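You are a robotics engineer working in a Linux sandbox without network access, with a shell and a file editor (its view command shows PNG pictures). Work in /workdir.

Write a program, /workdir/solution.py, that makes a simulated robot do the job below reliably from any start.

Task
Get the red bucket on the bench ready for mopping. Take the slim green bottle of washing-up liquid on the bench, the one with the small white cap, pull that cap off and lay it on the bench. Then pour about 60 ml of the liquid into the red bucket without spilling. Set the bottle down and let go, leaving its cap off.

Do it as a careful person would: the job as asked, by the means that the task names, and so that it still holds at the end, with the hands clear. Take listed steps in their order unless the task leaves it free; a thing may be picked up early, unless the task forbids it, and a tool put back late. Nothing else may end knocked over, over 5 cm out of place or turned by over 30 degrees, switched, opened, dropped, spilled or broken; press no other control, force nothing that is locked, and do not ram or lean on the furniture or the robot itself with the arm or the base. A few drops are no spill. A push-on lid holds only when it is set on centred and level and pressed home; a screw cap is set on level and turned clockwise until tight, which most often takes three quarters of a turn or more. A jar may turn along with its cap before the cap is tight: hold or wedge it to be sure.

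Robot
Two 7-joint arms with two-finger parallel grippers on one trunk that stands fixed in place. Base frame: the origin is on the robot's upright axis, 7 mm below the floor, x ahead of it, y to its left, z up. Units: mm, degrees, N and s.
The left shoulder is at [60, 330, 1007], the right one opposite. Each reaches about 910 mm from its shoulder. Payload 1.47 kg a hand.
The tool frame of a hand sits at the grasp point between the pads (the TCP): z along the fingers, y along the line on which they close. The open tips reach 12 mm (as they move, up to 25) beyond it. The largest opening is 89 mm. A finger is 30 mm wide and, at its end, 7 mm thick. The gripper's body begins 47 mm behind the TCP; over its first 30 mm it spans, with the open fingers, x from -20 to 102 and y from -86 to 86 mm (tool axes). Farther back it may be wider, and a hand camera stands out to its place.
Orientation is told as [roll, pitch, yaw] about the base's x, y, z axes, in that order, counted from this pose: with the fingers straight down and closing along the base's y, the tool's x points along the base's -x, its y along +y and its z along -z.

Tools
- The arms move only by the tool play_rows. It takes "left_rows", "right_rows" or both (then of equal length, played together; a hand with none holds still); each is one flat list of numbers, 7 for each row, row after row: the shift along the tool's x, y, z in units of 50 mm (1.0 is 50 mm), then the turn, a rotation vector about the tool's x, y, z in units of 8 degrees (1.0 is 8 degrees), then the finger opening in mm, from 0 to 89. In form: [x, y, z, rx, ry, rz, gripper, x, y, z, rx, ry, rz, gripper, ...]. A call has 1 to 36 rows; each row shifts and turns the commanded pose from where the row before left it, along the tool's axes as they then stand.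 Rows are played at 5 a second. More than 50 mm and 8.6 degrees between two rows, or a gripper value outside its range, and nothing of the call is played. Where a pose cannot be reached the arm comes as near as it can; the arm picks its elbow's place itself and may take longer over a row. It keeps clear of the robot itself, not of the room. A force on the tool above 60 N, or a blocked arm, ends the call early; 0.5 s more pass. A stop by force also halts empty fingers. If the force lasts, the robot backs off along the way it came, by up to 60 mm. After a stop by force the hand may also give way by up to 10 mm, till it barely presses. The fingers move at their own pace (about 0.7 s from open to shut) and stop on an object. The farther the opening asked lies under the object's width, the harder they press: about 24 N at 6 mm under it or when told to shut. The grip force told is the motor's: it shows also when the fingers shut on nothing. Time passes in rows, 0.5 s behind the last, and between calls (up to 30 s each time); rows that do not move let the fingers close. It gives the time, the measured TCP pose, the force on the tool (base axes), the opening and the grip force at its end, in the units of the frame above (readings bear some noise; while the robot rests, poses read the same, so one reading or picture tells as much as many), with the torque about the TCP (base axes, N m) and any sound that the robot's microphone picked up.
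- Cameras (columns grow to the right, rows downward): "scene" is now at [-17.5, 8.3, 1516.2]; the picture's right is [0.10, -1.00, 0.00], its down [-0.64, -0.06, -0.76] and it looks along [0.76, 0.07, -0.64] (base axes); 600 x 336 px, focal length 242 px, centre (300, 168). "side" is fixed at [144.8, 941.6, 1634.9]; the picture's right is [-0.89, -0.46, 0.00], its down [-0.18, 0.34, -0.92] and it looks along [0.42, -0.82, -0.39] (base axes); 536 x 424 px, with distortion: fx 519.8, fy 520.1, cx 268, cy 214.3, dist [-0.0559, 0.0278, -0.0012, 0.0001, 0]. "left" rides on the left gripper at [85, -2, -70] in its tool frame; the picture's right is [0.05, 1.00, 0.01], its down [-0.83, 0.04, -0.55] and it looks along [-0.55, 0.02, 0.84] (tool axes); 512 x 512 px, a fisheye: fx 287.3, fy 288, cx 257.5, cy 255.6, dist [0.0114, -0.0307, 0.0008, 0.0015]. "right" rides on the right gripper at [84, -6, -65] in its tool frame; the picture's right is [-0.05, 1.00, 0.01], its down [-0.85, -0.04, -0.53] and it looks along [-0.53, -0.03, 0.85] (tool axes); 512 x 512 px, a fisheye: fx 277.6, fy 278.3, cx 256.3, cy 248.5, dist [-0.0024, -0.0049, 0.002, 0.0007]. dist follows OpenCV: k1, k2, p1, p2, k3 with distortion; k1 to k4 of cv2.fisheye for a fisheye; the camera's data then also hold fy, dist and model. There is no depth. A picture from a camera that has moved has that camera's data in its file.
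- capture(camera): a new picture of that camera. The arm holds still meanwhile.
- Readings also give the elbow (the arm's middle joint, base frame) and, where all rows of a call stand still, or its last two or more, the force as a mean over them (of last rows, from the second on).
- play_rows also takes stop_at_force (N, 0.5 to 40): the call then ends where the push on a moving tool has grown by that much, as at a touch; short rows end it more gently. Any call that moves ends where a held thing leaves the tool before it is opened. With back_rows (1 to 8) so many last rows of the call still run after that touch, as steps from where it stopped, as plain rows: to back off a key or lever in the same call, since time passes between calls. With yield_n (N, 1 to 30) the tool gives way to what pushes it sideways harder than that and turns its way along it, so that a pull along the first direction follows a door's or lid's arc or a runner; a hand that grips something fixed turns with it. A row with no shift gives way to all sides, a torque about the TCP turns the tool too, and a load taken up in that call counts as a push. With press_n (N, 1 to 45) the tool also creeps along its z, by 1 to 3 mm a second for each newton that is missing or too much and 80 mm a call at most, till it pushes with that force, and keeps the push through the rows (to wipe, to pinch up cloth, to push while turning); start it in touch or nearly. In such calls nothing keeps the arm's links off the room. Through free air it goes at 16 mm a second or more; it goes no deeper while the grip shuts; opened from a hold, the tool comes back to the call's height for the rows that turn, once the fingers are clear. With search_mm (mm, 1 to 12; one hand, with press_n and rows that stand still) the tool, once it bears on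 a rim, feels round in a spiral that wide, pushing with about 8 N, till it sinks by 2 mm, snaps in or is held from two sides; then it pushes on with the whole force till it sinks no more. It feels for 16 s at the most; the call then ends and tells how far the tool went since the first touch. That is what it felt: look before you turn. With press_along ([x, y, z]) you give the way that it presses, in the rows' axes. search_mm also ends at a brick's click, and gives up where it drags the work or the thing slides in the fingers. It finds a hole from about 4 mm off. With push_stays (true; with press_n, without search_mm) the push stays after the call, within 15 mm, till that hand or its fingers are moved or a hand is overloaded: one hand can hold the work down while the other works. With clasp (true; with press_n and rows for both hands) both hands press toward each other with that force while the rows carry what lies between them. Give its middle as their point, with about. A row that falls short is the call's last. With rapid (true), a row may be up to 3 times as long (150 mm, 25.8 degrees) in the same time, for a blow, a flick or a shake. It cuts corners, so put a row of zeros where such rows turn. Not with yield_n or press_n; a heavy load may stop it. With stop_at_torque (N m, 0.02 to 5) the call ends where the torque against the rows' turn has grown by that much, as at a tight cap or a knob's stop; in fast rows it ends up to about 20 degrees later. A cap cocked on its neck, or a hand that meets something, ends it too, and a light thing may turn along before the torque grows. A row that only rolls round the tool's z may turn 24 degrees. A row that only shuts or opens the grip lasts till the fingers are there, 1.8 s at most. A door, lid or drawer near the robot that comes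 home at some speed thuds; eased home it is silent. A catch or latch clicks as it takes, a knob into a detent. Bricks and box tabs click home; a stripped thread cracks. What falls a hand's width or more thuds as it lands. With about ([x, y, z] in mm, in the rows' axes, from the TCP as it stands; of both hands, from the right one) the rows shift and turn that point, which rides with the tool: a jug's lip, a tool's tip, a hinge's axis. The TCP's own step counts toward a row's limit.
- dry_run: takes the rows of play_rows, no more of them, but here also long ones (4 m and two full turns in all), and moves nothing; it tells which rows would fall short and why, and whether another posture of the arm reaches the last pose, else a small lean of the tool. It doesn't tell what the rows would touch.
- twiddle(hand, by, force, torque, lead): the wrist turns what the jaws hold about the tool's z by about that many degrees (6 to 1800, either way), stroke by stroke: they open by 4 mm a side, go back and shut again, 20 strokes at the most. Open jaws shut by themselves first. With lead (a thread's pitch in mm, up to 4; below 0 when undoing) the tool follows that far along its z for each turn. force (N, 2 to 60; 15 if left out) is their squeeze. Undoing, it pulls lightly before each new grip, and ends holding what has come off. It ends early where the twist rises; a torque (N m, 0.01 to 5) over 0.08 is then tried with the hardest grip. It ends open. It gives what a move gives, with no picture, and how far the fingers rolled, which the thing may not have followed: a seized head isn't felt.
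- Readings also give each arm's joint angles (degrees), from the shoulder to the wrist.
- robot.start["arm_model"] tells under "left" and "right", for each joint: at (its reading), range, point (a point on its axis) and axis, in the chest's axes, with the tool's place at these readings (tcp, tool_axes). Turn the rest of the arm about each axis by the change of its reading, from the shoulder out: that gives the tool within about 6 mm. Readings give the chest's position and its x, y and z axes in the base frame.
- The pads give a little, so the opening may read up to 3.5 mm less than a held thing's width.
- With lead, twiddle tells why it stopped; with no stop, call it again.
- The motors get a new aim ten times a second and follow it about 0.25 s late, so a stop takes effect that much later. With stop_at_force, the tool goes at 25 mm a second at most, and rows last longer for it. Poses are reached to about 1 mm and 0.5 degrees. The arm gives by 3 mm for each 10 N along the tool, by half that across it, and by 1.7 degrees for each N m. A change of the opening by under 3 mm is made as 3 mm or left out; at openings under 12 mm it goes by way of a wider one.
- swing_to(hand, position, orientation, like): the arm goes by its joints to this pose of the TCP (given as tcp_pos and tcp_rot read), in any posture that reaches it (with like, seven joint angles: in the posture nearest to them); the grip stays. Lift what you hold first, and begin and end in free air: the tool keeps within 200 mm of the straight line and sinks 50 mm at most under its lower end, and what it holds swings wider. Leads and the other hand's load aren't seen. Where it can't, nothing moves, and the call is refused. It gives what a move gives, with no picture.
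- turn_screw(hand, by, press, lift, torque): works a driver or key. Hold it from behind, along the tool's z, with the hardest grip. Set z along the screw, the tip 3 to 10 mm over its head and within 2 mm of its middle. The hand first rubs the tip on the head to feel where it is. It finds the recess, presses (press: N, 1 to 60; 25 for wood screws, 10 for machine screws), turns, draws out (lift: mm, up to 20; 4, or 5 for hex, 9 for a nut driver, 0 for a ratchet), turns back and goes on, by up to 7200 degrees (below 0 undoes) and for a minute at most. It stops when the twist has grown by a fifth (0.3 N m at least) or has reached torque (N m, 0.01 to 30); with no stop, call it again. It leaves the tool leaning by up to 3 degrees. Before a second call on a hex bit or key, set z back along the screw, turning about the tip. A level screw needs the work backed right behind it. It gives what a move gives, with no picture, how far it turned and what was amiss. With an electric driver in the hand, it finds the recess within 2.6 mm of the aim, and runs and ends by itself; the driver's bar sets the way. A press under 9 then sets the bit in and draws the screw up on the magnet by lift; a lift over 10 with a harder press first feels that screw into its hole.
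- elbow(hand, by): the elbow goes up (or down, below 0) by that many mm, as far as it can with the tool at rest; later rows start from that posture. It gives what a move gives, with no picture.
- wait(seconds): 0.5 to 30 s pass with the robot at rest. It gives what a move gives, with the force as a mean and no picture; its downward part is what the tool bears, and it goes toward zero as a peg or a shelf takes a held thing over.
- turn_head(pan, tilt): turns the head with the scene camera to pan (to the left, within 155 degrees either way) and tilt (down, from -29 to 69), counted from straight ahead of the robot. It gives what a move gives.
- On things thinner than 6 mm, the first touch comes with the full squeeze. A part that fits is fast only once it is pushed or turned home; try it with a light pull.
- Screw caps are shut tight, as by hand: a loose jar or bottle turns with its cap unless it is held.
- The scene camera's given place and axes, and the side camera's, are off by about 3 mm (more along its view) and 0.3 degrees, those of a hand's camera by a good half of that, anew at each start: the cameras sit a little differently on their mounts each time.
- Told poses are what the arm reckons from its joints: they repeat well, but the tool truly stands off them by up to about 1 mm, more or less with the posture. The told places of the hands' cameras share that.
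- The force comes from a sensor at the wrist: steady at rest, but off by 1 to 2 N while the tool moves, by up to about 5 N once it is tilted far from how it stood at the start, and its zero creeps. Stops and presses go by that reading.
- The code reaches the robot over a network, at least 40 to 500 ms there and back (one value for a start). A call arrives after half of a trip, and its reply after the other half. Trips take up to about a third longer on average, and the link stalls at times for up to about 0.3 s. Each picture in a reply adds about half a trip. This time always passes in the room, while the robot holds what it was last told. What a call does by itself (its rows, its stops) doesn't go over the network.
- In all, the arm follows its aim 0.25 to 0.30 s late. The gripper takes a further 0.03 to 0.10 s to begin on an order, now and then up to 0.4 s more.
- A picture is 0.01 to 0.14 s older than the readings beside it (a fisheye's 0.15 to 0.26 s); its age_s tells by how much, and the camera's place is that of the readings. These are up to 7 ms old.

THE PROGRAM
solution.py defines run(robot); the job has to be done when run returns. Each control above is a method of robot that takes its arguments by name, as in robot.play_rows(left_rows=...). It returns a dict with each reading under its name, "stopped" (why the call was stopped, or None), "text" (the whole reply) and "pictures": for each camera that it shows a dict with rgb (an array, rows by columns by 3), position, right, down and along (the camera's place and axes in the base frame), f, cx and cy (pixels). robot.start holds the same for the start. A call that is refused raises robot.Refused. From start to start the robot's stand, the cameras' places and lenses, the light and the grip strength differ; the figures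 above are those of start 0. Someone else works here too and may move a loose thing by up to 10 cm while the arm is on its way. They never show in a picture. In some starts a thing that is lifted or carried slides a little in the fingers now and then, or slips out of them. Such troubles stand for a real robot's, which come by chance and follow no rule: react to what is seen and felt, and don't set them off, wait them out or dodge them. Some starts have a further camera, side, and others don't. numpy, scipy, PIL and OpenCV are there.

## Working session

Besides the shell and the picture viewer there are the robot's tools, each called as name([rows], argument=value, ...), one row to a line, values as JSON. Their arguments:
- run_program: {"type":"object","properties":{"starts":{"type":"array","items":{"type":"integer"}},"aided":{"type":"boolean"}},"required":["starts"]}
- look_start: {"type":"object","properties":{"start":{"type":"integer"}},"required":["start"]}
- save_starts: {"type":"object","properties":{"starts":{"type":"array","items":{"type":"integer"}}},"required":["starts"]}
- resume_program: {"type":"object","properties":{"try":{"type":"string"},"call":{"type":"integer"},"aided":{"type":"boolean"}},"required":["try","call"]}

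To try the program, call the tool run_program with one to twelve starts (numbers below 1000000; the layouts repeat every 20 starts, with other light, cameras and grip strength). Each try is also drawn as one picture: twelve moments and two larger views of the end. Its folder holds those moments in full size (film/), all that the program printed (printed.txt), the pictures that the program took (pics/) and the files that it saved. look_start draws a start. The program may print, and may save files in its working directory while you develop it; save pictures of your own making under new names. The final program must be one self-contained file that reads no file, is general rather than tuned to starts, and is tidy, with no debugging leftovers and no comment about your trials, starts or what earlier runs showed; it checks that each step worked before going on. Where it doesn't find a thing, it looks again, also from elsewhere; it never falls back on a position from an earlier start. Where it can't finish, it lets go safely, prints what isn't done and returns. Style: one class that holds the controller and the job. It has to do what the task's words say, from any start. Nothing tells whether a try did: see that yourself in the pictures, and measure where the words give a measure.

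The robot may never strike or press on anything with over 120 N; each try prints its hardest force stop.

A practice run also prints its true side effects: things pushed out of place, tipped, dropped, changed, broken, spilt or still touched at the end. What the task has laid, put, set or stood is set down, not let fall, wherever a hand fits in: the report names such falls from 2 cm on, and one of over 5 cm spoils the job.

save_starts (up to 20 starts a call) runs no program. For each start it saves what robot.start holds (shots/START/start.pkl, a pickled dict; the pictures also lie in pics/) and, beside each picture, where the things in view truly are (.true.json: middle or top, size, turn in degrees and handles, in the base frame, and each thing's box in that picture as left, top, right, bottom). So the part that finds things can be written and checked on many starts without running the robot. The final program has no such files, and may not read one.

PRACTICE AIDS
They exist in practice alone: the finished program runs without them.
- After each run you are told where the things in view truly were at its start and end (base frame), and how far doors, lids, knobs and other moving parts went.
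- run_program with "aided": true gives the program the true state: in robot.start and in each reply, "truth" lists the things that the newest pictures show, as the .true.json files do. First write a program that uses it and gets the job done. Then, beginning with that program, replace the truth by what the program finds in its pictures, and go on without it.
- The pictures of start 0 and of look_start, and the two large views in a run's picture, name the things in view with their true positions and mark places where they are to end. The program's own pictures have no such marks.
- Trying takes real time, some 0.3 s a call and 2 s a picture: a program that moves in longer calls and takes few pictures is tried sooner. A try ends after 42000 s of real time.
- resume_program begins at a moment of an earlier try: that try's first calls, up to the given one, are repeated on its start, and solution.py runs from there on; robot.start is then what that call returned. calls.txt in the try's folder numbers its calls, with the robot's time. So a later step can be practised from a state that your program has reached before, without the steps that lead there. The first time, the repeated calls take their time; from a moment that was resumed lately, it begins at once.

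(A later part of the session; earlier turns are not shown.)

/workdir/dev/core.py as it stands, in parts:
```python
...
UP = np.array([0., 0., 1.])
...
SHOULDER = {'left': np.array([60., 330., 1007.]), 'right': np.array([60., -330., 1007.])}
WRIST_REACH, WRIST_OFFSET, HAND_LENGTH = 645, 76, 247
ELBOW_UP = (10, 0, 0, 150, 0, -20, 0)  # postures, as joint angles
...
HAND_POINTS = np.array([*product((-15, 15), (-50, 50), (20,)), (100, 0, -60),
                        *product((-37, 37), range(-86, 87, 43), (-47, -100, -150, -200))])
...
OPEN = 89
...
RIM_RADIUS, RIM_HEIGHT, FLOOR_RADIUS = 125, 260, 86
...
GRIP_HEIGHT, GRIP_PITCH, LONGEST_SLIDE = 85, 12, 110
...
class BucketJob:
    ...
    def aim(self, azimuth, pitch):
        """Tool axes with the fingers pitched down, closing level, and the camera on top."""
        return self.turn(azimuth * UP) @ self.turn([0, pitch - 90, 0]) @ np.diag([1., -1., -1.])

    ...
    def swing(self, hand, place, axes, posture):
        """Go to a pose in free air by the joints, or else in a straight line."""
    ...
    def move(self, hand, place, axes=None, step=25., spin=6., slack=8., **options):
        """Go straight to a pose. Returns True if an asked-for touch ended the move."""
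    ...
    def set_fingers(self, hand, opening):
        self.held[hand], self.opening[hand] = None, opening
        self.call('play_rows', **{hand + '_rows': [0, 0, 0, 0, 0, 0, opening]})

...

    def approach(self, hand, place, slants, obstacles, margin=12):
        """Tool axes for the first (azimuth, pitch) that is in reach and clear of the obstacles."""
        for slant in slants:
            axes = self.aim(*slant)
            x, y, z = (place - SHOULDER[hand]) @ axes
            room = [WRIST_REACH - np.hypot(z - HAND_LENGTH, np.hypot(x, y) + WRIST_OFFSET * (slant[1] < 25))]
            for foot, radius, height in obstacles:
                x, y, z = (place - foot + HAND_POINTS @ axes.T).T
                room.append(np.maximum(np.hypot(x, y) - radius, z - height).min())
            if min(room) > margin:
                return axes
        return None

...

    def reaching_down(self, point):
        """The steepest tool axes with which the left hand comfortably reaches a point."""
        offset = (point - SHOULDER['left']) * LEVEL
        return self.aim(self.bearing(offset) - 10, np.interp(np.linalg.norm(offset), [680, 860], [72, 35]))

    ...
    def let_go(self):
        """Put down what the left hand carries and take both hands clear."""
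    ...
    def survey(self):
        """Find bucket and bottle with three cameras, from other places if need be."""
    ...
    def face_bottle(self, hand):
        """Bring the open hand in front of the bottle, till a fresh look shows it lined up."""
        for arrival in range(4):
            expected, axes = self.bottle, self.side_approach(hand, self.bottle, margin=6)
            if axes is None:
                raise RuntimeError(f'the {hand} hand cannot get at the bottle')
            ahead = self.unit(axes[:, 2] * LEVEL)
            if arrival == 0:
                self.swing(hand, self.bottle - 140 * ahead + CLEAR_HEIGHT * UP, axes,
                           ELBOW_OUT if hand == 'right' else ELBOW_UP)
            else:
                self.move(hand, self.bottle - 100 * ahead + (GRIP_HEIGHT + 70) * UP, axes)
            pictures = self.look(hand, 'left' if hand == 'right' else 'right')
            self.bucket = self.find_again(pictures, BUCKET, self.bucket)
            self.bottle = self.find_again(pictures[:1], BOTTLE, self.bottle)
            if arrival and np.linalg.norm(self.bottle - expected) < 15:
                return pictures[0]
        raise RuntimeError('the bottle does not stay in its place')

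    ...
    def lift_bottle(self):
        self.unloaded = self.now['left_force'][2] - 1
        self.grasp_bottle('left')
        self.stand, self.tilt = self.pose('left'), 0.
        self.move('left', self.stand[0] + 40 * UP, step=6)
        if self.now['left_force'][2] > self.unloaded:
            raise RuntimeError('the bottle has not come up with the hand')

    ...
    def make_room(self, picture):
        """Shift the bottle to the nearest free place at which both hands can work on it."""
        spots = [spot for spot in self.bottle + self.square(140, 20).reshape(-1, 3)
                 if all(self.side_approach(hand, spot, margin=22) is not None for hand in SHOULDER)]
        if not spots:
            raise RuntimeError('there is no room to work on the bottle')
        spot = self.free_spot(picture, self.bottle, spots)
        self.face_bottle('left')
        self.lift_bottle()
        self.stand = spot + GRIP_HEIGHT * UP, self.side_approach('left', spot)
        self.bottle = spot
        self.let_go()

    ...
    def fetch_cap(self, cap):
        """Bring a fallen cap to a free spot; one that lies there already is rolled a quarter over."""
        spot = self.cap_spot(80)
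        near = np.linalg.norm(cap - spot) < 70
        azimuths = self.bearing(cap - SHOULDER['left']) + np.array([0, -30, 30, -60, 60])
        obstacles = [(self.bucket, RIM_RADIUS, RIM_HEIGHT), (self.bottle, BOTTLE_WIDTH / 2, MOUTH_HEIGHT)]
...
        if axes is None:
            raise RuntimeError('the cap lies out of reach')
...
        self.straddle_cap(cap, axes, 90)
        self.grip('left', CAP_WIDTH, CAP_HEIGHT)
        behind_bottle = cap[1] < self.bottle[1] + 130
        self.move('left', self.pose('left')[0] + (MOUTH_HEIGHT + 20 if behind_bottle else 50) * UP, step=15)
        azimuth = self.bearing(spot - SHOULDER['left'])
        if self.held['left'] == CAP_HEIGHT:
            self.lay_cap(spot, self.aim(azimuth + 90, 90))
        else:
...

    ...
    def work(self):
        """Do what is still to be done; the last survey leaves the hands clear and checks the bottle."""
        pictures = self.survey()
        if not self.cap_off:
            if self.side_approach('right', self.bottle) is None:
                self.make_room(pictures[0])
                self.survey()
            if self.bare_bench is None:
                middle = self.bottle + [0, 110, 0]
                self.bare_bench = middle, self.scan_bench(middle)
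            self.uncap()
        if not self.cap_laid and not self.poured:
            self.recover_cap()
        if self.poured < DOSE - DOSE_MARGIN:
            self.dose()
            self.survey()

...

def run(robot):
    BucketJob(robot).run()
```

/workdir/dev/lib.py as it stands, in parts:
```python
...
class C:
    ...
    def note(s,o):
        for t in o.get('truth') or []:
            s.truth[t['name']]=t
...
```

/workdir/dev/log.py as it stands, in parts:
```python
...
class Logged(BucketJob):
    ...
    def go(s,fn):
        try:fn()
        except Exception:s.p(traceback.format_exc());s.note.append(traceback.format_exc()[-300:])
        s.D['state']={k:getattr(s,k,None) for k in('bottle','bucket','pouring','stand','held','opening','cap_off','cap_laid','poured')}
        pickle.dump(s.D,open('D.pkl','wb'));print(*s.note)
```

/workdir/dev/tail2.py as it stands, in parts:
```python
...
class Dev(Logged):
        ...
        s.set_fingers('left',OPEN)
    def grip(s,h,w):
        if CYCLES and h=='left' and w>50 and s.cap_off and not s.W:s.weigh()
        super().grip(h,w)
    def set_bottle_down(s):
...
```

run_program(starts=[26,28,29,34,35,112], aided=true)

```text
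start 26: the program ran to its end; ended at 203 s after 109 calls; force stops 0; side effects: none; picture: runs/020_start26/film.png
truly, at the start (base frame, mm): washing-up liquid middle [697.0, 214.0, 921.0], turned 16.0 degrees; bucket middle [749.0, -62.0, 943.0], turned 5.0 degrees
truly, at the end (base frame, mm): washing-up liquid middle [697.0, 214.0, 921.0], turned 16.0 degrees; bucket middle [749.0, -62.0, 943.0], turned 5.0 degrees; red bucket bail middle [741.0, 38.0, 956.0], turned to -0.0 degrees (shut 0.0, open 264.0); washing-up liquid cap middle [614.0, 378.0, 821.0], turned 88.0 degrees
truly, parts that move: red bucket bail turns from 0 (shut) to 264 (open) degrees: -0 at the start, -0 to -0 on the way, -0 at the end; top bench drawer slides from 0 (shut) to 475 (open) mm: 0 at the start, 0 to 0 on the way, 0 at the end; second bench drawer slides from 0 (shut) to 475 (open) mm: 0 at the start, 0 to 0 on the way, 0 at the end
Poured about 60 ml.

found [639.9 399.1 814.7] 0.59 true ([640.0, 395.0, 821.0], 180) w26 stands 1.54 
found [607.9 371.1 814.7] 0.79 true ([605.0, 373.0, 826.0], 90) w26 stands 3.16

start 28: the program ran to its end; ended at 142 s after 83 calls; force stops 0; side effects: none; picture: runs/020_start28/film.png
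truly, at the start (base frame, mm): washing-up liquid middle [672.0, 127.0, 924.0], turned 1.0 degrees; bucket middle [755.0, -117.0, 946.0], turned -11.0 degrees
truly, at the end (base frame, mm): washing-up liquid middle [672.0, 132.0, 924.0], turned 3.0 degrees; bucket middle [755.0, -117.0, 946.0], turned -11.0 degrees; washing-up liquid cap middle [592.0, 297.0, 824.0], turned -62.0 degrees; red bucket bail middle [774.0, -18.0, 959.0], turned to -0.0 degrees (shut 0.0, open 264.0)
truly, parts that move: red bucket bail turns from 0 (shut) to 264 (open) degrees: -0 at the start, -0 to -0 on the way, -0 at the end; top bench drawer slides from 0 (shut) to 475 (open) mm: 0 at the start, 0 to 0 on the way, 0 at the end; second bench drawer slides from 0 (shut) to 475 (open) mm: 0 at the start, 0 to 0 on the way, 0 at the end
Poured about 60 ml.

found [808.7 378.3 817. ] 0.86 true ([811.0, 376.0, 828.0], 20) w26 stands 3.45

start 29: the program ran to its end; ended at 157 s after 105 calls; force stops 0; side effects: dish liquid/cap tipped; picture: runs/020_start29/film.png
truly, at the start (base frame, mm): washing-up liquid middle [683.0, 156.0, 919.0], turned -12.0 degrees; bucket middle [745.0, -79.0, 941.0], turned 13.0 degrees
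truly, at the end (base frame, mm): washing-up liquid middle [683.0, 160.0, 919.0], turned -10.0 degrees; bucket middle [745.0, -79.0, 941.0], turned 13.0 degrees; red bucket bail middle [722.0, 20.0, 954.0], turned to -0.0 degrees (shut 0.0, open 264.0); washing-up liquid cap middle [749.0, 278.0, 855.0], turned 173.0 degrees
truly, parts that move: red bucket bail turns from 0 (shut) to 264 (open) degrees: -0 at the start, -0 to -0 on the way, -0 at the end; top bench drawer slides from 0 (shut) to 475 (open) mm: 0 at the start, 0 to 0 on the way, 0 at the end; second bench drawer slides from 0 (shut) to 475 (open) mm: 0 at the start, 0 to 0 on the way, 0 at the end
Trouble: the fingers met something beside the cap
Trouble: the fingers met something beside the cap
Trouble: the fingers met something beside the cap
Not done: the cap was not seen standing on the bench.
Poured about 60 ml.

found [755.8 288.4 815.1] 0.91 true ([746.0, 279.0, 855.0], 180) 
found [757.8 288.4 815.1] 0.84 true ([748.0, 278.0, 855.0], 180) 
found [759.8 278.4 815.1] 0.36 true ([749.0, 278.0, 855.0], 180)

start 34: the program ran to its end; ended at 210 s after 109 calls; force stops 0; side effects: none; picture: runs/020_start34/film.png
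truly, at the start (base frame, mm): washing-up liquid middle [663.0, 124.0, 930.0], turned 17.0 degrees; bucket middle [710.0, -155.0, 952.0], turned 16.0 degrees; washing-up liquid cap middle [663.0, 124.0, 1033.0], turned 17.0 degrees
truly, at the end (base frame, mm): washing-up liquid middle [663.0, 123.0, 930.0], turned 16.0 degrees; bucket middle [710.0, -155.0, 952.0], turned 16.0 degrees; red bucket bail middle [682.0, -58.0, 965.0], turned to -0.0 degrees (shut 0.0, open 264.0); washing-up liquid cap middle [582.0, 282.0, 830.0], turned 24.0 degrees
truly, parts that move: red bucket bail turns from 0 (shut) to 264 (open) degrees: -0 at the start, -0 to -0 on the way, -0 at the end; top bench drawer slides from 0 (shut) to 475 (open) mm: 0 at the start, 0 to 0 on the way, 0 at the end; second bench drawer slides from 0 (shut) to 475 (open) mm: 0 at the start, 0 to 0 on the way, 0 at the end
Poured about 60 ml.

found [519.1 383.5 821.6] 0.67 true ([510.0, 383.0, 835.0], 90) w30 stands 1.47 
found [579.1 285.5 821.6] 0.80 true ([575.0, 288.0, 835.0], 90) w29 stands 3.00

start 35: the program ran to its end; ended at 155 s after 85 calls; force stops 0; side effects: none; picture: runs/020_start35/film.png
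truly, at the start (base frame, mm): washing-up liquid middle [728.0, 50.0, 937.0], turned -13.0 degrees; bucket middle [721.0, -193.0, 959.0], turned -7.0 degrees
truly, at the end (base frame, mm): washing-up liquid middle [729.0, 49.0, 937.0], turned -13.0 degrees; bucket middle [721.0, -193.0, 959.0], turned -7.0 degrees; red bucket bail middle [733.0, -93.0, 972.0], turned to -0.0 degrees (shut 0.0, open 264.0); washing-up liquid cap middle [641.0, 213.0, 837.0], turned -4.0 degrees
truly, parts that move: red bucket bail turns from 0 (shut) to 264 (open) degrees: -0 at the start, -0 to -0 on the way, -0 at the end; top bench drawer slides from 0 (shut) to 475 (open) mm: 0 at the start, 0 to 0 on the way, 0 at the end; second bench drawer slides from 0 (shut) to 475 (open) mm: 0 at the start, 0 to 0 on the way, 0 at the end
Poured about 60 ml.

found [721.9 277.8 830.4] 0.92 true ([717.0, 278.0, 837.0], 0) w26 stands 3.23

start 112: the program ran to its end; ended at 108 s after 87 calls; force stops 0; side effects: none; picture: runs/020_start112/film.png
truly, at the start (base frame, mm): washing-up liquid middle [708.0, 143.0, 921.0], turned 17.0 degrees; bucket middle [738.0, -105.0, 943.0], turned 17.0 degrees
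truly, at the end (base frame, mm): washing-up liquid middle [708.0, 146.0, 921.0], turned 18.0 degrees; bucket middle [738.0, -105.0, 943.0], turned 17.0 degrees; red bucket bail middle [709.0, -8.0, 956.0], turned to -0.0 degrees (shut 0.0, open 264.0)
truly, parts that move: red bucket bail turns from 0 (shut) to 264 (open) degrees: -0 at the start, -0 to -0 on the way, -0 at the end; top bench drawer slides from 0 (shut) to 475 (open) mm: 0 at the start, 0 to 0 on the way, 0 at the end; second bench drawer slides from 0 (shut) to 475 (open) mm: 0 at the start, 0 to 0 on the way, 0 at the end; spray bottle trigger turns from 0 (shut) to 20 (open) degrees: -0 at the start, -0 to -0 on the way, -0 at the end
Trouble: the cap lies out of reach
Trouble: the cap lies out of reach
Trouble: the cap lies out of reach
Not done: the cap was not seen standing on the bench.
Poured about 60 ml.

found [761.4 200.2 812. ] 0.87 true ([760.0, 194.0, 821.0], 0) 
found [759.4 198.2 812. ] 0.82 true ([760.0, 194.0, 821.0], 0) 
found [761.4 200.2 812. ] 0.86 true ([760.0, 194.0, 821.0], 0)
```

```bash
cd /workdir/dev; cp core.py core_v5.py; grep -h "pull_cap\|grasp_bottle/grip\|found bottle" ../runs/020_start28/log.txt | cut -c1-150 | head -20; cat core.py log.py tail2.py > ../solution.py; python3 -m py_compile ../solution.py
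```

```text
   found bottle [668.7 128.3 817. ] [269.46, 0.94]
   found bottle [666.7 130.  817. ] [247.02, 0.96]
   found bottle [667.9 130.1 817. ] [278.11, 1.0]
   found bottle [668.2 130.2 817. ] [283.15, 1.0]
26 40.9 grasp_bottle/grip/grip/set_fingers r [663.6 128.9 903. ] [ 1.4 -0.7  1. ] 65.7 [ 27  69  42  76  35 -64 -55]  
28 46.4 uncap/pull_cap/swing l [ 660.1  133.7 1152.1] [ 0.   0.3 -0.3] 88.8 [ 56  30 -62  65  34  82 -26]  
29 48.0 uncap/pull_cap/set_fingers l [ 659.9  134.5 1152.5] [ 0.   0.  -0.2] 0.0 [ 56  30 -62  65  34  82 -26]  
30 49.9 uncap/pull_cap/move l [ 673.9  126.8 1079.2] [-0.1  0.3  0. ] 0.0 [ 59  31 -60  77  35  71 -28]  
31 53.2 uncap/pull_cap/feel_down/move l [ 674.3  126.9 1062.4] [-0.1  0.2  0.6] 0.0 [ 60  32 -61  79  36  69 -30] stopped in row 13 (left hand): the f
32 54.2 uncap/pull_cap/feel_down/move l [ 674.4  126.9 1062.3] [-0.6  0.1  2.9] 0.0 [ 60  32 -61  80  36  68 -30]  
33 55.4 uncap/pull_cap/move l [ 673.9  126.6 1070.9] [0.1 0.2 0. ] 0.0 [ 60  32 -61  78  36  70 -29]  
34 56.5 uncap/pull_cap/straddle_cap/move l [ 664.4  132.  1077.1] [ 0.2 -0.6  0.2] 0.0 [ 62  29 -62  81  34  69 -29]  
35 57.9 uncap/pull_cap/straddle_cap/set_fingers l [ 665.2  132.1 1076.7] [ 0.1  0.1 -0.1] 56.0 [ 62  29 -62  81  35  69 -29]  
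36 60.5 uncap/pull_cap/straddle_cap/move l [ 664.5  131.9 1042.8] [-0.1  0.   0.1] 56.0 [ 63  29 -61  86  35  64 -30]  
37 62.0 pull_cap/grip/grip/set_fingers l [ 664.9  133.2 1043.5] [ 1.5  2.4 -0.2] 25.6 [ 63  29 -61  86  35  64 -30]  
38 65.0 uncap/pull_cap/move l [ 664.5  132.1 1075.3] [ 0.1  0.2 -0.2] 25.6 [ 62  28 -61  81  34  68 -28]  ['heard: pop']
   found bottle [668.  132.8 817. ] [273.7, 0.87]
   found bottle [668.2 133.2 817. ] [268.74, 0.87]
```

run_program(starts=[107,117,110,120,113,119])

```text
start 107: the program ran to its end; ended at 229 s after 120 calls; force stops 0; side effects: none; picture: runs/021_start107/film.png
truly, at the start (base frame, mm): washing-up liquid middle [691.0, 159.0, 922.0], turned 10.0 degrees; bucket middle [726.0, -84.0, 944.0], turned 6.0 degrees; washing-up liquid cap middle [691.0, 159.0, 1025.0], turned 10.0 degrees
truly, at the end (base frame, mm): washing-up liquid middle [697.0, 156.0, 922.0], turned 5.0 degrees; bucket middle [726.0, -84.0, 944.0], turned 6.0 degrees; red bucket bail middle [715.0, 17.0, 957.0], turned to -0.0 degrees (shut 0.0, open 264.0); washing-up liquid cap middle [667.0, 327.0, 822.0], turned 8.0 degrees
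truly, parts that move: red bucket bail turns from 0 (shut) to 264 (open) degrees: -0 at the start, -0 to -0 on the way, -0 at the end; top bench drawer slides from 0 (shut) to 475 (open) mm: 0 at the start, 0 to 0 on the way, 0 at the end; second bench drawer slides from 0 (shut) to 475 (open) mm: 0 at the start, 0 to 0 on the way, 0 at the end; spray bottle trigger turns from 0 (shut) to 20 (open) degrees: -0 at the start, -0 to -0 on the way, -0 at the end
Poured about 61 ml.
cap 3.27 88:1.8 89:5.7 89:12.8 89:20.4 90:31.1 90:35.1 90:43.3 91:51.0 91:53.8 91:57.4 91:61.2

start 117: the program ran to its end; ended at 115 s after 71 calls; force stops 0; side effects: the hand isn't clear of dish liquid/cap; picture: runs/021_start117/film.png
truly, at the start (base frame, mm): washing-up liquid middle [676.0, 124.0, 933.0], turned 13.0 degrees; bucket middle [712.0, -175.0, 955.0], turned -16.0 degrees
truly, at the end (base frame, mm): washing-up liquid middle [675.0, 125.0, 933.0], turned 15.0 degrees; bucket middle [712.0, -175.0, 955.0], turned -16.0 degrees; washing-up liquid cap middle [662.0, 295.0, 833.0], turned 16.0 degrees; scrubbing brush middle [859.0, 194.0, 867.0], turned 86.0 degrees; cleaning cloth middle [928.0, 417.0, 828.0], its own corners [[821.0, 287.0, 834.0], [1058.0, 309.0, 828.0], [1036.0, 547.0, 828.0], [797.0, 525.0, 828.0]], 100% lying open; open washing powder sachet middle [840.0, 53.0, 833.0]; powder scoop middle [1018.0, 212.0, 840.0], turned 133.0 degrees; red bucket bail middle [739.0, -77.0, 968.0], turned to -0.0 degrees (shut 0.0, open 264.0); rubber basin plug middle [927.0, -12.0, 840.0], turned 1.0 degrees
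truly, parts that move: red bucket bail turns from 0 (shut) to 264 (open) degrees: -0 at the start, -0 to -0 on the way, -0 at the end; top bench drawer slides from 0 (shut) to 475 (open) mm: 0 at the start, 0 to 0 on the way, 0 at the end; second bench drawer slides from 0 (shut) to 475 (open) mm: 0 at the start, 0 to 0 on the way, 0 at the end
Trouble: the left hand lost its hold
^^^^^^^^^^^
  File "solution.py", line 704, in attempt
    step(*arguments)
    ~~~~^^^^^^^^^^^^
  File "solution.py", line 581, in fetch_cap
    self.grip('left', CAP_WIDTH, CAP_HEIGHT)
    ~~~~~~~~~^^^^^^^^^^^^^^^^^^^^^^^^^^^^^^^
TypeError: Dev.grip() takes 3 positional arguments but 4 were given

start 110: the program ran to its end; ended at 293 s after 122 calls; force stops 0; side effects: none; picture: runs/021_start110/film.png
truly, at the start (base frame, mm): washing-up liquid middle [712.0, 124.0, 921.0], turned -7.0 degrees; bucket middle [769.0, -119.0, 943.0], turned 5.0 degrees
truly, at the end (base frame, mm): washing-up liquid middle [710.0, 125.0, 921.0], turned -19.0 degrees; bucket middle [769.0, -119.0, 943.0], turned 5.0 degrees; red bucket bail middle [760.0, -18.0, 956.0], turned to -0.0 degrees (shut 0.0, open 264.0); washing-up liquid cap middle [682.0, 289.0, 821.0], turned -5.0 degrees
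truly, parts that move: red bucket bail turns from 0 (shut) to 264 (open) degrees: -0 at the start, -0 to -0 on the way, -0 at the end; top bench drawer slides from 0 (shut) to 475 (open) mm: 0 at the start, 0 to 0 on the way, 0 at the end; second bench drawer slides from 0 (shut) to 475 (open) mm: 0 at the start, 0 to 0 on the way, 0 at the end; spray bottle trigger turns from 0 (shut) to 20 (open) degrees: -0 at the start, -0 to -0 on the way, -0 at the end
Poured about 62 ml.
cap 3.28 90:4.9 91:14.5 91:21.7 91:32.2 91:40.6 91:47.8 92:51.6 92:51.7 93:52.6 93:57.7 93:62.3

start 120: the program ran to its end; ended at 246 s after 122 calls; force stops 0; side effects: none; picture: runs/021_start120/film.png
truly, at the start (base frame, mm): washing-up liquid middle [688.0, 131.0, 935.0], turned 5.0 degrees; bucket middle [734.0, -137.0, 957.0], turned 16.0 degrees
truly, at the end (base frame, mm): washing-up liquid middle [689.0, 128.0, 935.0], turned 5.0 degrees; bucket middle [734.0, -137.0, 957.0], turned 16.0 degrees; red bucket bail middle [707.0, -40.0, 970.0], turned to -0.0 degrees (shut 0.0, open 264.0); washing-up liquid cap middle [664.0, 296.0, 835.0], turned -3.0 degrees
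truly, parts that move: red bucket bail turns from 0 (shut) to 264 (open) degrees: -0 at the start, -0 to -0 on the way, -0 at the end; top bench drawer slides from 0 (shut) to 475 (open) mm: 0 at the start, 0 to 0 on the way, 0 at the end; second bench drawer slides from 0 (shut) to 475 (open) mm: 0 at the start, 0 to 0 on the way, 0 at the end; spray bottle trigger turns from 0 (shut) to 20 (open) degrees: -0 at the start, -0 to -0 on the way, -0 at the end
Poured about 61 ml.
cap 2.91 90:2.5 91:4.8 92:16.1 92:24.6 92:34.7 92:42.6 92:47.1 93:50.5 93:51.0 94:54.6 94:61.0

start 113: the program ran to its end; ended at 238 s after 119 calls; force stops 0; side effects: none; picture: runs/021_start113/film.png
truly, at the start (base frame, mm): washing-up liquid middle [690.0, 50.0, 920.0], turned -12.0 degrees; bucket middle [697.0, -218.0, 942.0], turned 6.0 degrees
truly, at the end (base frame, mm): washing-up liquid middle [687.0, 52.0, 920.0], turned -20.0 degrees; bucket middle [697.0, -218.0, 942.0], turned 6.0 degrees; red bucket bail middle [687.0, -117.0, 955.0], turned to -0.0 degrees (shut 0.0, open 264.0); washing-up liquid cap middle [664.0, 215.0, 820.0], turned -9.0 degrees
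truly, parts that move: red bucket bail turns from 0 (shut) to 264 (open) degrees: -0 at the start, -0 to -0 on the way, -0 at the end; top bench drawer slides from 0 (shut) to 475 (open) mm: 0 at the start, 0 to 0 on the way, 0 at the end; second bench drawer slides from 0 (shut) to 475 (open) mm: 0 at the start, 0 to 0 on the way, 0 at the end
Poured about 60 ml.
cap 3.35 90:2.2 91:6.8 91:13.9 92:22.3 92:32.3 92:41.0 92:44.6 93:50.9 93:54.0 93:59.9

start 119: the program ran to its end; ended at 276 s after 120 calls; force stops 0; side effects: none; picture: runs/021_start119/film.png
truly, at the start (base frame, mm): washing-up liquid middle [691.0, 143.0, 923.0], turned 13.0 degrees; bucket middle [708.0, -127.0, 945.0], turned -16.0 degrees; washing-up liquid cap middle [691.0, 143.0, 1026.0], turned 13.0 degrees
truly, at the end (base frame, mm): washing-up liquid middle [693.0, 141.0, 923.0], turned 6.0 degrees; bucket middle [708.0, -127.0, 945.0], turned -16.0 degrees; red bucket bail middle [736.0, -30.0, 958.0], turned to -0.0 degrees (shut 0.0, open 264.0); washing-up liquid cap middle [667.0, 311.0, 823.0], turned 15.0 degrees
truly, parts that move: red bucket bail turns from 0 (shut) to 264 (open) degrees: -0 at the start, -0 to -0 on the way, -0 at the end; top bench drawer slides from 0 (shut) to 475 (open) mm: 0 at the start, 0 to 0 on the way, 0 at the end; second bench drawer slides from 0 (shut) to 475 (open) mm: 0 at the start, 0 to 0 on the way, 0 at the end
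Poured about 60 ml.
cap 2.70 88:2.3 88:4.5 89:11.7 90:19.8 90:25.8 90:38.5 91:47.5 91:51.3 91:53.3 91:55.6 92:60.0
```

```bash
cd /workdir/dev; sed -i 's/def grip(s,h,w):/def grip(s,h,w,*a):/; s/super().grip(h,w)/super().grip(h,w,*a)/' tail2.py; python3 - <<'EOF'
t=open('tail2.py').read()
t=t[:t.index('def run(robot)')]+'''
def prepare(s):
    s.survey()
    key=min([(727,31),(649,196),(741,144),(688,131),(675,213)],key=lambda p:np.linalg.norm(s.bottle[:2]-p))
    what,off={(727,31):('bottle',(15,-70)),(649,196):('bottle',(-95,30)),(741,144):('bucket',(50,-85)),(688,131):('bucket',(-60,75)),(675,213):('bottle',(20,95))}[key]
    off=np.r_[off,0.];s.note.append(f'{what} {off}')
    if what=='bottle':
        s.face_bottle('left');s.lift_bottle();s.stand=s.stand[0]+off,s.stand[1];s.bottle=s.bottle+off;s.let_go()
    else:
        p=s.bucket+[-123,0,248];ax=s.aim(90,90)
        s.swing('right',p+70*UP,ax,ELBOW_UP);s.set_fingers('right',45);s.move('right',p,step=8);s.set_fingers('right',0)
        s.move('right',p+off,step=5,slack=20);s.set_fingers('right',45);s.move('right',p+off+60*UP,step=8,slack=30);s.set_fingers('right',OPEN)
def run(robot):
    d=Dev(robot);d.go(lambda:(prepare(d),d.run()))
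'''
open('tail6.py','w').write(t)
EOF
cat core.py log.py tail6.py > ../solution.py; python3 -m py_compile ../solution.py
```

```text
(no output)
```

run_program(starts=[38,104,105,0,103], aided=true)

```text
start 38: the program ran to its end; ended at 71 s after 59 calls; force stops 0; side effects: none; picture: runs/022_start38/film.png
truly, at the start (base frame, mm): washing-up liquid middle [726.0, 30.0, 929.0], turned 5.0 degrees; bucket middle [718.0, -218.0, 951.0], turned -3.0 degrees
truly, at the end (base frame, mm): washing-up liquid middle [744.0, -41.0, 929.0], turned 7.0 degrees; bucket middle [718.0, -218.0, 951.0], turned -3.0 degrees; red bucket bail middle [723.0, -117.0, 964.0], turned to -0.0 degrees (shut 0.0, open 264.0); washing-up liquid cap middle [744.0, -41.0, 1032.0], turned 7.0 degrees
truly, parts that move: red bucket bail turns from 0 (shut) to 264 (open) degrees: -0 at the start, -0 to -0 on the way, -0 at the end; top bench drawer slides from 0 (shut) to 475 (open) mm: 0 at the start, 0 to 0 on the way, 0 at the end; second bench drawer slides from 0 (shut) to 475 (open) mm: 0 at the start, 0 to 0 on the way, 0 at the end; spray bottle trigger turns from 0 (shut) to 20 (open) degrees: -0 at the start, -0 to -0 on the way, -0 at the end
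Trouble: the left hand cannot get at the bottle
Trouble: the left hand cannot get at the bottle
Trouble: the left hand cannot get at the bottle
Trouble: the left hand cannot get at the bottle
Trouble: the left hand cannot get at the bottle
Trouble: the left hand cannot get at the bottle
Not done: the cap is not off.
Not done: the cap was not seen standing on the bench.
Not done: the dose is not about 60 ml.
Not done: the bottle was not seen standing with the hands clear.
Poured about 0 ml.
bottle [ 15. -70.   0.]

start 104: the program ran to its end; ended at 302 s after 147 calls; force stops 0; side effects: none; picture: runs/022_start104/film.png
truly, at the start (base frame, mm): washing-up liquid middle [649.0, 196.0, 918.0], turned 6.0 degrees; bucket middle [729.0, -64.0, 940.0], turned 24.0 degrees
truly, at the end (base frame, mm): washing-up liquid middle [553.0, 227.0, 918.0], turned 6.0 degrees; bucket middle [729.0, -64.0, 940.0], turned 24.0 degrees; red bucket bail middle [689.0, 29.0, 953.0], turned to -0.0 degrees (shut 0.0, open 264.0); washing-up liquid cap middle [528.0, 393.0, 818.0], turned 5.0 degrees
truly, parts that move: red bucket bail turns from 0 (shut) to 264 (open) degrees: -0 at the start, -0 to -0 on the way, -0 at the end; top bench drawer slides from 0 (shut) to 475 (open) mm: 0 at the start, 0 to 0 on the way, 0 at the end; second bench drawer slides from 0 (shut) to 475 (open) mm: 0 at the start, 0 to 0 on the way, 0 at the end; spray bottle trigger turns from 0 (shut) to 20 (open) degrees: -0 at the start, -0 to -0 on the way, -0 at the end
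Poured about 61 ml.
bottle [-95.  30.   0.] cap 3.46 90:0.9 91:2.9 92:9.7 92:16.2 93:26.3 93:33.8 93:42.1 93:47.8 94:51.5 94:53.8 94:57.3 95:60.7

start 105: the program ran to its end; ended at 15 s after 8 calls; force stops 0; side effects: none; picture: runs/022_start105/film.png
truly, at the start (base frame, mm): washing-up liquid middle [741.0, 144.0, 937.0], turned -4.0 degrees; bucket middle [777.0, -100.0, 959.0], turned 11.0 degrees
truly, at the end (base frame, mm): washing-up liquid middle [741.0, 144.0, 937.0], turned -4.0 degrees; bucket middle [777.0, -100.0, 959.0], turned 11.0 degrees; red bucket bail middle [758.0, 0.0, 972.0], turned to -0.0 degrees (shut 0.0, open 264.0); washing-up liquid cap middle [741.0, 144.0, 1040.0], turned -4.0 degrees; wooden spoon middle [821.0, -356.0, 837.0], turned 103.0 degrees; sponge middle [926.0, -239.0, 845.0]; open washing powder sachet middle [879.0, 90.0, 837.0]
truly, parts that move: red bucket bail turns from 0 (shut) to 264 (open) degrees: -0 at the start, -0 to -0 on the way, -0 at the end
bucket [ 50. -85.   0.]   ~~~~~~~^^^^^^^^^^^^^^^^^^^^^^^^^^^^^
  File "solution.py", line 127, in swing
    self.move(hand, place, axes)
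    ~~~~~~~~~^^^^^^^^^^^^^^^^^^^
  File "solution.py", line 149, in move
    raise RuntimeError(f'the {hand} arm fell short of its aim')
RuntimeError: the right arm fell short of its aim

start 0: the program ran to its end; ended at 306 s after 155 calls; force stops 0; side effects: bucket was pushed out of place; picture: runs/022_start0/film.png
truly, at the start (base frame, mm): washing-up liquid middle [688.0, 131.0, 935.0], turned 5.0 degrees; bucket middle [734.0, -136.0, 957.0], turned 16.0 degrees
truly, at the end (base frame, mm): washing-up liquid middle [648.0, 168.0, 935.0], turned 3.0 degrees; bucket middle [673.0, -68.0, 957.0], turned 13.0 degrees; red bucket bail middle [650.0, 31.0, 970.0], turned to -0.0 degrees (shut 0.0, open 264.0); washing-up liquid cap middle [622.0, 332.0, 835.0], turned 2.0 degrees
truly, parts that move: red bucket bail turns from 0 (shut) to 264 (open) degrees: -0 at the start, -0 to -0 on the way, -0 at the end; top bench drawer slides from 0 (shut) to 475 (open) mm: 0 at the start, 0 to 0 on the way, 0 at the end; second bench drawer slides from 0 (shut) to 475 (open) mm: 0 at the start, 0 to 0 on the way, 0 at the end
Poured about 58 ml.
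bucket [-60.  75.   0.] cap 2.73 88:0.6 89:3.0 90:5.3 90:18.3 90:25.4 91:34.5 91:40.4 91:46.1 91:56.5 91:58.2

start 103: the program ran to its end; ended at 300 s after 166 calls; force stops 0; side effects: none; picture: runs/022_start103/film.png
truly, at the start (base frame, mm): washing-up liquid middle [675.0, 213.0, 930.0], turned -8.0 degrees; bucket middle [754.0, -32.0, 952.0], turned 15.0 degrees
truly, at the end (base frame, mm): washing-up liquid middle [653.0, 260.0, 930.0], turned -11.0 degrees; bucket middle [754.0, -32.0, 952.0], turned 15.0 degrees; red bucket bail middle [727.0, 65.0, 965.0], turned to -0.0 degrees (shut 0.0, open 264.0); washing-up liquid cap middle [628.0, 430.0, 830.0], turned -11.0 degrees
truly, parts that move: red bucket bail turns from 0 (shut) to 264 (open) degrees: -0 at the start, -0 to -0 on the way, -0 at the end; top bench drawer slides from 0 (shut) to 475 (open) mm: 0 at the start, 0 to 0 on the way, 0 at the end; second bench drawer slides from 0 (shut) to 475 (open) mm: 0 at the start, 0 to 0 on the way, 0 at the end; spray bottle trigger turns from 0 (shut) to 20 (open) degrees: -0 at the start, -0 to -0 on the way, -0 at the end
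Poured about 61 ml.
bottle [20. 95.  0.] cap 3.44 88:3.2 88:10.5 89:17.7 89:25.8 89:37.4 89:43.7 90:46.0 90:52.0 90:54.3 91:55.2 92:60.8
```

```bash
cd /workdir/dev; python3 - <<'EOF'
s=open('core.py').read()
def rep(a,b,n=1):
    global s
    assert s.count(a)==n,(a,s.count(a))
    s=s.replace(a,b)
i=s.index('    def approach');j=s.index('    def reaching_down')
s=s[:i]+'''    def approach(self, hand, place, slants, obstacles, margins):
        """Tool axes for the first (azimuth, pitch) that is in reach and clear of the obstacles."""
        for margin, (azimuth, pitch) in product(margins, slants):
            axes = self.aim(azimuth, pitch)
            x, y, z = (place - SHOULDER[hand]) @ axes
            stretch = np.hypot(z - HAND_LENGTH, np.hypot(x, y) + WRIST_OFFSET * (pitch < 25))
            clear = stretch < WRIST_REACH - max(margin, 0)
            for foot, radius, height in obstacles:
                x, y, z = (place - foot + HAND_POINTS @ axes.T).T
                clear &= np.maximum(np.hypot(x, y) - radius, z - height).min() > margin
            if clear:
                return axes
        return None

    def side_approach(self, hand, foot, *margins):
        azimuths = (15, 25, 35, 5, 45) if hand == 'right' else (-20, -30, -10, -40, -50, -60)
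        return self.approach(hand, foot + GRIP_HEIGHT * UP, product(azimuths, [GRIP_PITCH]),
                             [(self.bucket, RIM_RADIUS, RIM_HEIGHT)], margins)

'''+s[j:]
rep("self.side_approach(hand, self.bottle, margin=6)","self.side_approach(hand, self.bottle, 6, -2, -10)")
rep("self.side_approach(hand, spot, margin=22)","self.side_approach(hand, spot, 22)")
rep("self.side_approach('left', spot)","self.side_approach('left', spot, 22)")
rep("self.side_approach('right', self.bottle) is None","self.side_approach('right', self.bottle, 12) is None")
rep('''        axes = self.approach('left', cap + 25 * UP, product(azimuths, (22, 72) if near else (72, 50)), obstacles)
''','''        slants = product(azimuths, (22, 72) if near else (72, 50))
        axes = self.approach('left', cap + 25 * UP, slants, obstacles, [12])
''')
open('core.py','w').write(s)
t=open('tail6.py').read()
t=t.replace("p=s.bucket+[-123,0,248];ax=s.aim(90,90)","p=s.bucket+[0,-123,250];ax=s.aim(0,50)").replace("(50,-85)","(25,-95)").replace("(688,131):('bucket',(-60,75))","(690,50):('bucket',(50,-85))").replace("(741,144),(688,131),","(741,144),(690,50),")
open('tail6.py','w').write(t)
EOF
cat core.py log.py tail6.py > ../solution.py; python3 -m py_compile ../solution.py
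```

```text
(no output)
```

run_program(starts=[38,105,13], aided=true)

```text
start 38: the program ran to its end; ended at 329 s after 166 calls; force stops 0; side effects: none; picture: runs/023_start38/film.png
truly, at the start (base frame, mm): washing-up liquid middle [726.0, 30.0, 929.0], turned 5.0 degrees; bucket middle [718.0, -218.0, 951.0], turned -3.0 degrees
truly, at the end (base frame, mm): washing-up liquid middle [742.0, 21.0, 929.0], turned 6.0 degrees; bucket middle [718.0, -218.0, 951.0], turned -3.0 degrees; red bucket bail middle [723.0, -117.0, 964.0], turned to -0.0 degrees (shut 0.0, open 264.0); washing-up liquid cap middle [714.0, 189.0, 829.0], turned 15.0 degrees
truly, parts that move: red bucket bail turns from 0 (shut) to 264 (open) degrees: -0 at the start, -0 to -0 on the way, -0 at the end; top bench drawer slides from 0 (shut) to 475 (open) mm: 0 at the start, 0 to 0 on the way, 0 at the end; second bench drawer slides from 0 (shut) to 475 (open) mm: 0 at the start, 0 to 0 on the way, 0 at the end; spray bottle trigger turns from 0 (shut) to 20 (open) degrees: -0 at the start, -0 to -0 on the way, -0 at the end
Poured about 61 ml.
bottle [ 15. -70.   0.] cap 3.02 88:3.7 88:8.2 89:17.4 89:22.4 90:34.1 90:41.6 90:47.2 90:51.4 90:53.2 91:56.5 91:61.0

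start 105: the program ran to its end; ended at 275 s after 134 calls; force stops 0; side effects: bucket was pushed out of place; picture: runs/023_start105/film.png
truly, at the start (base frame, mm): washing-up liquid middle [741.0, 144.0, 937.0], turned -4.0 degrees; bucket middle [777.0, -100.0, 959.0], turned 11.0 degrees
truly, at the end (base frame, mm): washing-up liquid middle [739.0, 145.0, 937.0], turned 6.0 degrees; bucket middle [814.0, -197.0, 959.0], turned 5.0 degrees; red bucket bail middle [805.0, -96.0, 972.0], turned to -0.0 degrees (shut 0.0, open 264.0); washing-up liquid cap middle [716.0, 308.0, 837.0], turned -1.0 degrees
truly, parts that move: red bucket bail turns from 0 (shut) to 264 (open) degrees: -0 at the start, -0 to -0 on the way, -0 at the end; spray bottle trigger turns from 0 (shut) to 20 (open) degrees: -0 at the start, -0 to -0 on the way, -0 at the end; top bench drawer slides from 0 (shut) to 475 (open) mm: 0 at the start, 0 to 0 on the way, 0 at the end; second bench drawer slides from 0 (shut) to 475 (open) mm: 0 at the start, 0 to 0 on the way, 0 at the end
Poured about 62 ml.
bucket [ 25. -95.   0.] cap 2.68 90:5.1 91:14.5 91:22.1 91:33.7 91:42.9 91:49.1 91:51.7 92:53.7 92:57.1 93:62.4

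start 13: the program ran to its end; ended at 268 s after 136 calls; force stops 0; side effects: bucket was pushed out of place; scrub sponge was pushed out of place; picture: runs/023_start13/film.png
truly, at the start (base frame, mm): washing-up liquid middle [690.0, 50.0, 920.0], turned -12.0 degrees; bucket middle [697.0, -218.0, 942.0], turned 6.0 degrees
truly, at the end (base frame, mm): washing-up liquid middle [682.0, 52.0, 920.0], turned -20.0 degrees; bucket middle [753.0, -306.0, 942.0], turned 3.0 degrees; red bucket bail middle [747.0, -205.0, 955.0], turned to -0.0 degrees (shut 0.0, open 264.0); washing-up liquid cap middle [664.0, 218.0, 820.0], turned -10.0 degrees
truly, parts that move: red bucket bail turns from 0 (shut) to 264 (open) degrees: -0 at the start, -0 to -0 on the way, -0 at the end; top bench drawer slides from 0 (shut) to 475 (open) mm: 0 at the start, 0 to 0 on the way, 0 at the end; second bench drawer slides from 0 (shut) to 475 (open) mm: 0 at the start, 0 to 0 on the way, 0 at the end; spray bottle trigger turns from 0 (shut) to 20 (open) degrees: -0 at the start, -0 to -0 on the way, -0 at the end
Poured about 64 ml.
bucket [ 50. -85.   0.] cap 2.64 90:4.5 91:12.2 91:22.1 91:31.1 91:39.3 92:45.5 92:51.2 92:54.4 92:54.5 93:57.8 94:64.2
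```

```bash
cd /workdir/dev; cp core.py core_v6.py; grep -v "self.last = " core.py > ../solution.py; python3 -m pyflakes ../solution.py; awk 'length>115{print FILENAME": "FNR": "length}' ../solution.py; wc ../solution.py; sed -n '/def cap_stands/,/# Ways in/p' ../solution.py; sed -n '/# The cap$/,/# The dose/p;/# The whole job/,$p' ../solution.py
```

```text
../solution.py: 303: 121
  724  4172 36555 ../solution.py
    def cap_stands(self, picture, spot):
        """Whether the cap's smooth top shows on the speckled bench near the spot."""
        top = spot + CAP_HEIGHT * UP + self.square(50)
        light = np.log(self.sample(picture, self.balanced(picture), top).mean(2) + 3)
        roughness = np.log(np.hypot(*np.gradient(light)) + .003)
        contrast = self.ring_mean(roughness, 11, 15) - self.ring_mean(roughness, 0, 8)
        return contrast[25:-25, 25:-25].max() > 2.2

    def scan_bench(self, middle):
        """Maps of the bench's brightness around a point, from three places above it."""
        maps = []
        for aside in (-130, 0, 130):
            place = middle + [-100, aside, CLEAR_HEIGHT]
            self.swing('left', place, self.aim(self.bearing(place - SHOULDER['left']), 70), ELBOW_UP)
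            self.call('wait', seconds=.5)
            picture, = self.look('left')
            maps.append(self.sample(picture, self.balanced(picture), middle + 10 * UP + self.square(340, 2)))
        return np.log(np.mean(maps, 3) + 12)

    def find_cap(self):
        """The cap-sized place where the bench has gained detail since its first scan, or None."""
        def detail(view):
            return self.ring_mean(abs(ndimage.gaussian_filter(view, 1) - ndimage.gaussian_filter(view, 5)), 0, 8)

        middle, before = self.bare_bench
        patches, gained = [], False
        for old, new in zip(before, self.scan_bench(middle)):
            change = abs(new - old - np.median(new - old)) - np.hypot(*np.gradient(old))
            change = np.interp(change, [.02, .08], [0, 1])
            patches.append(self.ring_mean(change, 0, 7) - 2 * self.ring_mean(change, 12, 20))
            gained |= detail(new) > 2 * detail(old) + .004
        score = np.median(patches, 0) * gained
        return middle + self.square(340, 2).reshape(-1, 3)[score.argmax()] if score.max() > .2 else None

    def puddle(self, ratio, shade):
        """The volume (ml) and middle of the low dome of liquid that darkens a map to this shade."""
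        cells = self.square(100)
        radius = np.linalg.norm(cells, axis=2)
        wet = np.uint8((ratio < shade * np.median(ratio[radius > FLOOR_RADIUS + 9])) & (radius < FLOOR_RADIUS + 6))
        wet = cv2.morphologyEx(wet, cv2.MORPH_OPEN, np.ones((7, 7))) > 0
        if not wet.any():
            return 0., self.bucket
        inward = cv2.distanceTransform(np.uint8(wet | (radius > FLOOR_RADIUS - 3)), cv2.DIST_L2, 5)
        depth = PUDDLE_EDGE + PUDDLE_SLOPE * np.minimum(inward[wet], 2 * FLOOR_RADIUS)
        return depth.sum() / 1000, self.bucket + cells[wet].mean(0)

    # Ways in and out
    # The cap

    def straddle_cap(self, foot, axes, height):
        """Come down around the cap with the fingers' lowest corners level with its foot."""
        place = foot - axes @ TIP_CORNER - axes[:, 0] * LEVEL * np.interp(-axes[2, 2], [.37, .95], [-6, 11])
        self.move('left', place + height * UP, axes, step=15)
        self.set_fingers('left', CAP_WIDTH + 30)
        if self.move('left', place, step=4, stop_at_force=6) and self.pose('left')[0][2] > place[2] + 6:
            raise RuntimeError('the fingers met something beside the cap')

    def pull_cap(self):
        """Feel for the cap's top, pinch its side and pull it straight up."""
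        axes = self.reaching_down(self.bottle)
        corner = axes @ TIP_CORNER
        on_top = self.bottle + CAP_TOP * UP - corner
        self.swing('left', on_top + 40 * UP - 50 * axes[:, 2], axes, ELBOW_IN)
        self.set_fingers('left', 0)
        self.move('left', on_top + 16 * UP, step=15)
        top = self.feel_down(on_top[2] - 16)[2] + corner[2]
        self.move('left', self.pose('left')[0] + 10 * UP)
        self.straddle_cap(np.r_[self.bottle[:2], top - CAP_HEIGHT - 4], axes, 35)
        self.grip('left', CAP_WIDTH)
        self.move('left', self.pose('left')[0] + 32 * UP, step=3)
        self.cap_off = True

    def cap_spot(self, nearer):
        """A free place for the cap, a hand's breadth from the bottle on the left arm's side."""
        picture, = self.look('left')
        wish = self.bottle + [-nearer, 165, 0]
        spots = wish + self.square(50, 10).reshape(-1, 3)
        return self.free_spot(picture, wish, spots[np.linalg.norm(spots - self.bottle, axis=1) > 145])

    def lay_cap(self, spot, axes):
        """Set the cap down, let go and see from above whether it stands."""
        place = spot - 17 * axes[:, 2] * LEVEL + 29 * UP
        self.move('left', np.r_[place[:2], self.pose('left')[0][2]], axes)
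        self.move('left', place + 22 * UP)
        self.feel_down(place[2] - 15)
        self.set_fingers('left', CAP_WIDTH + 20)
        self.move('left', place + 40 * UP, step=10)
        self.move('left', place + 100 * UP, self.reaching_down(spot))
        self.cap_laid = self.cap_stands(*self.look('left'), spot)

    def uncap(self):
        self.swing('left', self.bottle + [-180, 230, 370], self.aim(-25, 14), ELBOW_UP)
        if self.neck_is_bare(self.face_bottle('right')):
            self.cap_off = True
        else:
            self.grasp_bottle('right')
            spot = self.cap_spot(25)
            self.pull_cap()
            self.lay_cap(spot, self.pose('left')[1])
        self.let_go()

    def fetch_cap(self, cap):
        """Bring a fallen cap to a free spot; one that lies there already is rolled a quarter over."""
        spot = self.cap_spot(80)
        near = np.linalg.norm(cap - spot) < 70
        azimuths = self.bearing(cap - SHOULDER['left']) + np.array([0, -30, 30, -60, 60])
        obstacles = [(self.bucket, RIM_RADIUS, RIM_HEIGHT), (self.bottle, BOTTLE_WIDTH / 2, MOUTH_HEIGHT)]
        slants = product(azimuths, (22, 72) if near else (72, 50))
        axes = self.approach('left', cap + 25 * UP, slants, obstacles, [12])
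        if axes is None:
            raise RuntimeError('the cap lies out of reach')
        self.move('left', cap + RIM_HEIGHT * UP, axes)
        self.straddle_cap(cap, axes, 90)
        self.grip('left', CAP_WIDTH, CAP_HEIGHT)
        behind_bottle = cap[1] < self.bottle[1] + 130
        self.move('left', self.pose('left')[0] + (MOUTH_HEIGHT + 20 if behind_bottle else 50) * UP, step=15)
        azimuth = self.bearing(spot - SHOULDER['left'])
        if self.held['left'] == CAP_HEIGHT:
            self.lay_cap(spot, self.aim(azimuth + 90, 90))
        else:
            self.lay_cap(spot, self.aim(azimuth, 108 if near else np.degrees(np.arcsin(-axes[2, 2]))))

    def recover_cap(self):
        self.survey()
        mishaps = 0
        for _ in range(8):
            cap = None if self.cap_laid or mishaps > 2 else self.find_cap()
            if cap is None:
                break
            mishaps += not self.attempt(self.fetch_cap, cap)
            self.let_go()

    # The dose
    # The whole job

    def work(self):
        """Do what is still to be done; the last survey leaves the hands clear and checks the bottle."""
        pictures = self.survey()
        if not self.cap_off:
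            if self.side_approach('right', self.bottle, 12) is None:
                self.make_room(pictures[0])
                self.survey()
            if self.bare_bench is None:
                middle = self.bottle + [0, 110, 0]
                self.bare_bench = middle, self.scan_bench(middle)
            self.uncap()
        if not self.cap_laid and not self.poured:
            self.recover_cap()
        if self.poured < DOSE - DOSE_MARGIN:
            self.dose()
            self.survey()

    def attempt(self, step, *arguments):
        try:
            step(*arguments)
        except self.troubles as trouble:
            print(f'Trouble: {trouble}')
            return False
        return True

    def run(self):
        for _ in range(6):
            finished = self.attempt(self.work)
            if finished or not any(self.attempt(self.let_go) for _ in range(3)):
                break
        for done, lack in ((self.cap_off, 'the cap is not off'),
                           (self.cap_laid, 'the cap was not seen standing on the bench'),
                           (abs(self.poured - DOSE) < 10, f'the dose is not about {DOSE} ml'),
                           (finished, 'the bottle was not seen standing with the hands clear')):
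            if not done:
                print(f'Not done: {lack}.')
        print(f'Poured about {self.poured:.0f} ml.')


def run(robot):
    BucketJob(robot).run()
python3.13: No module named pyflakes
```

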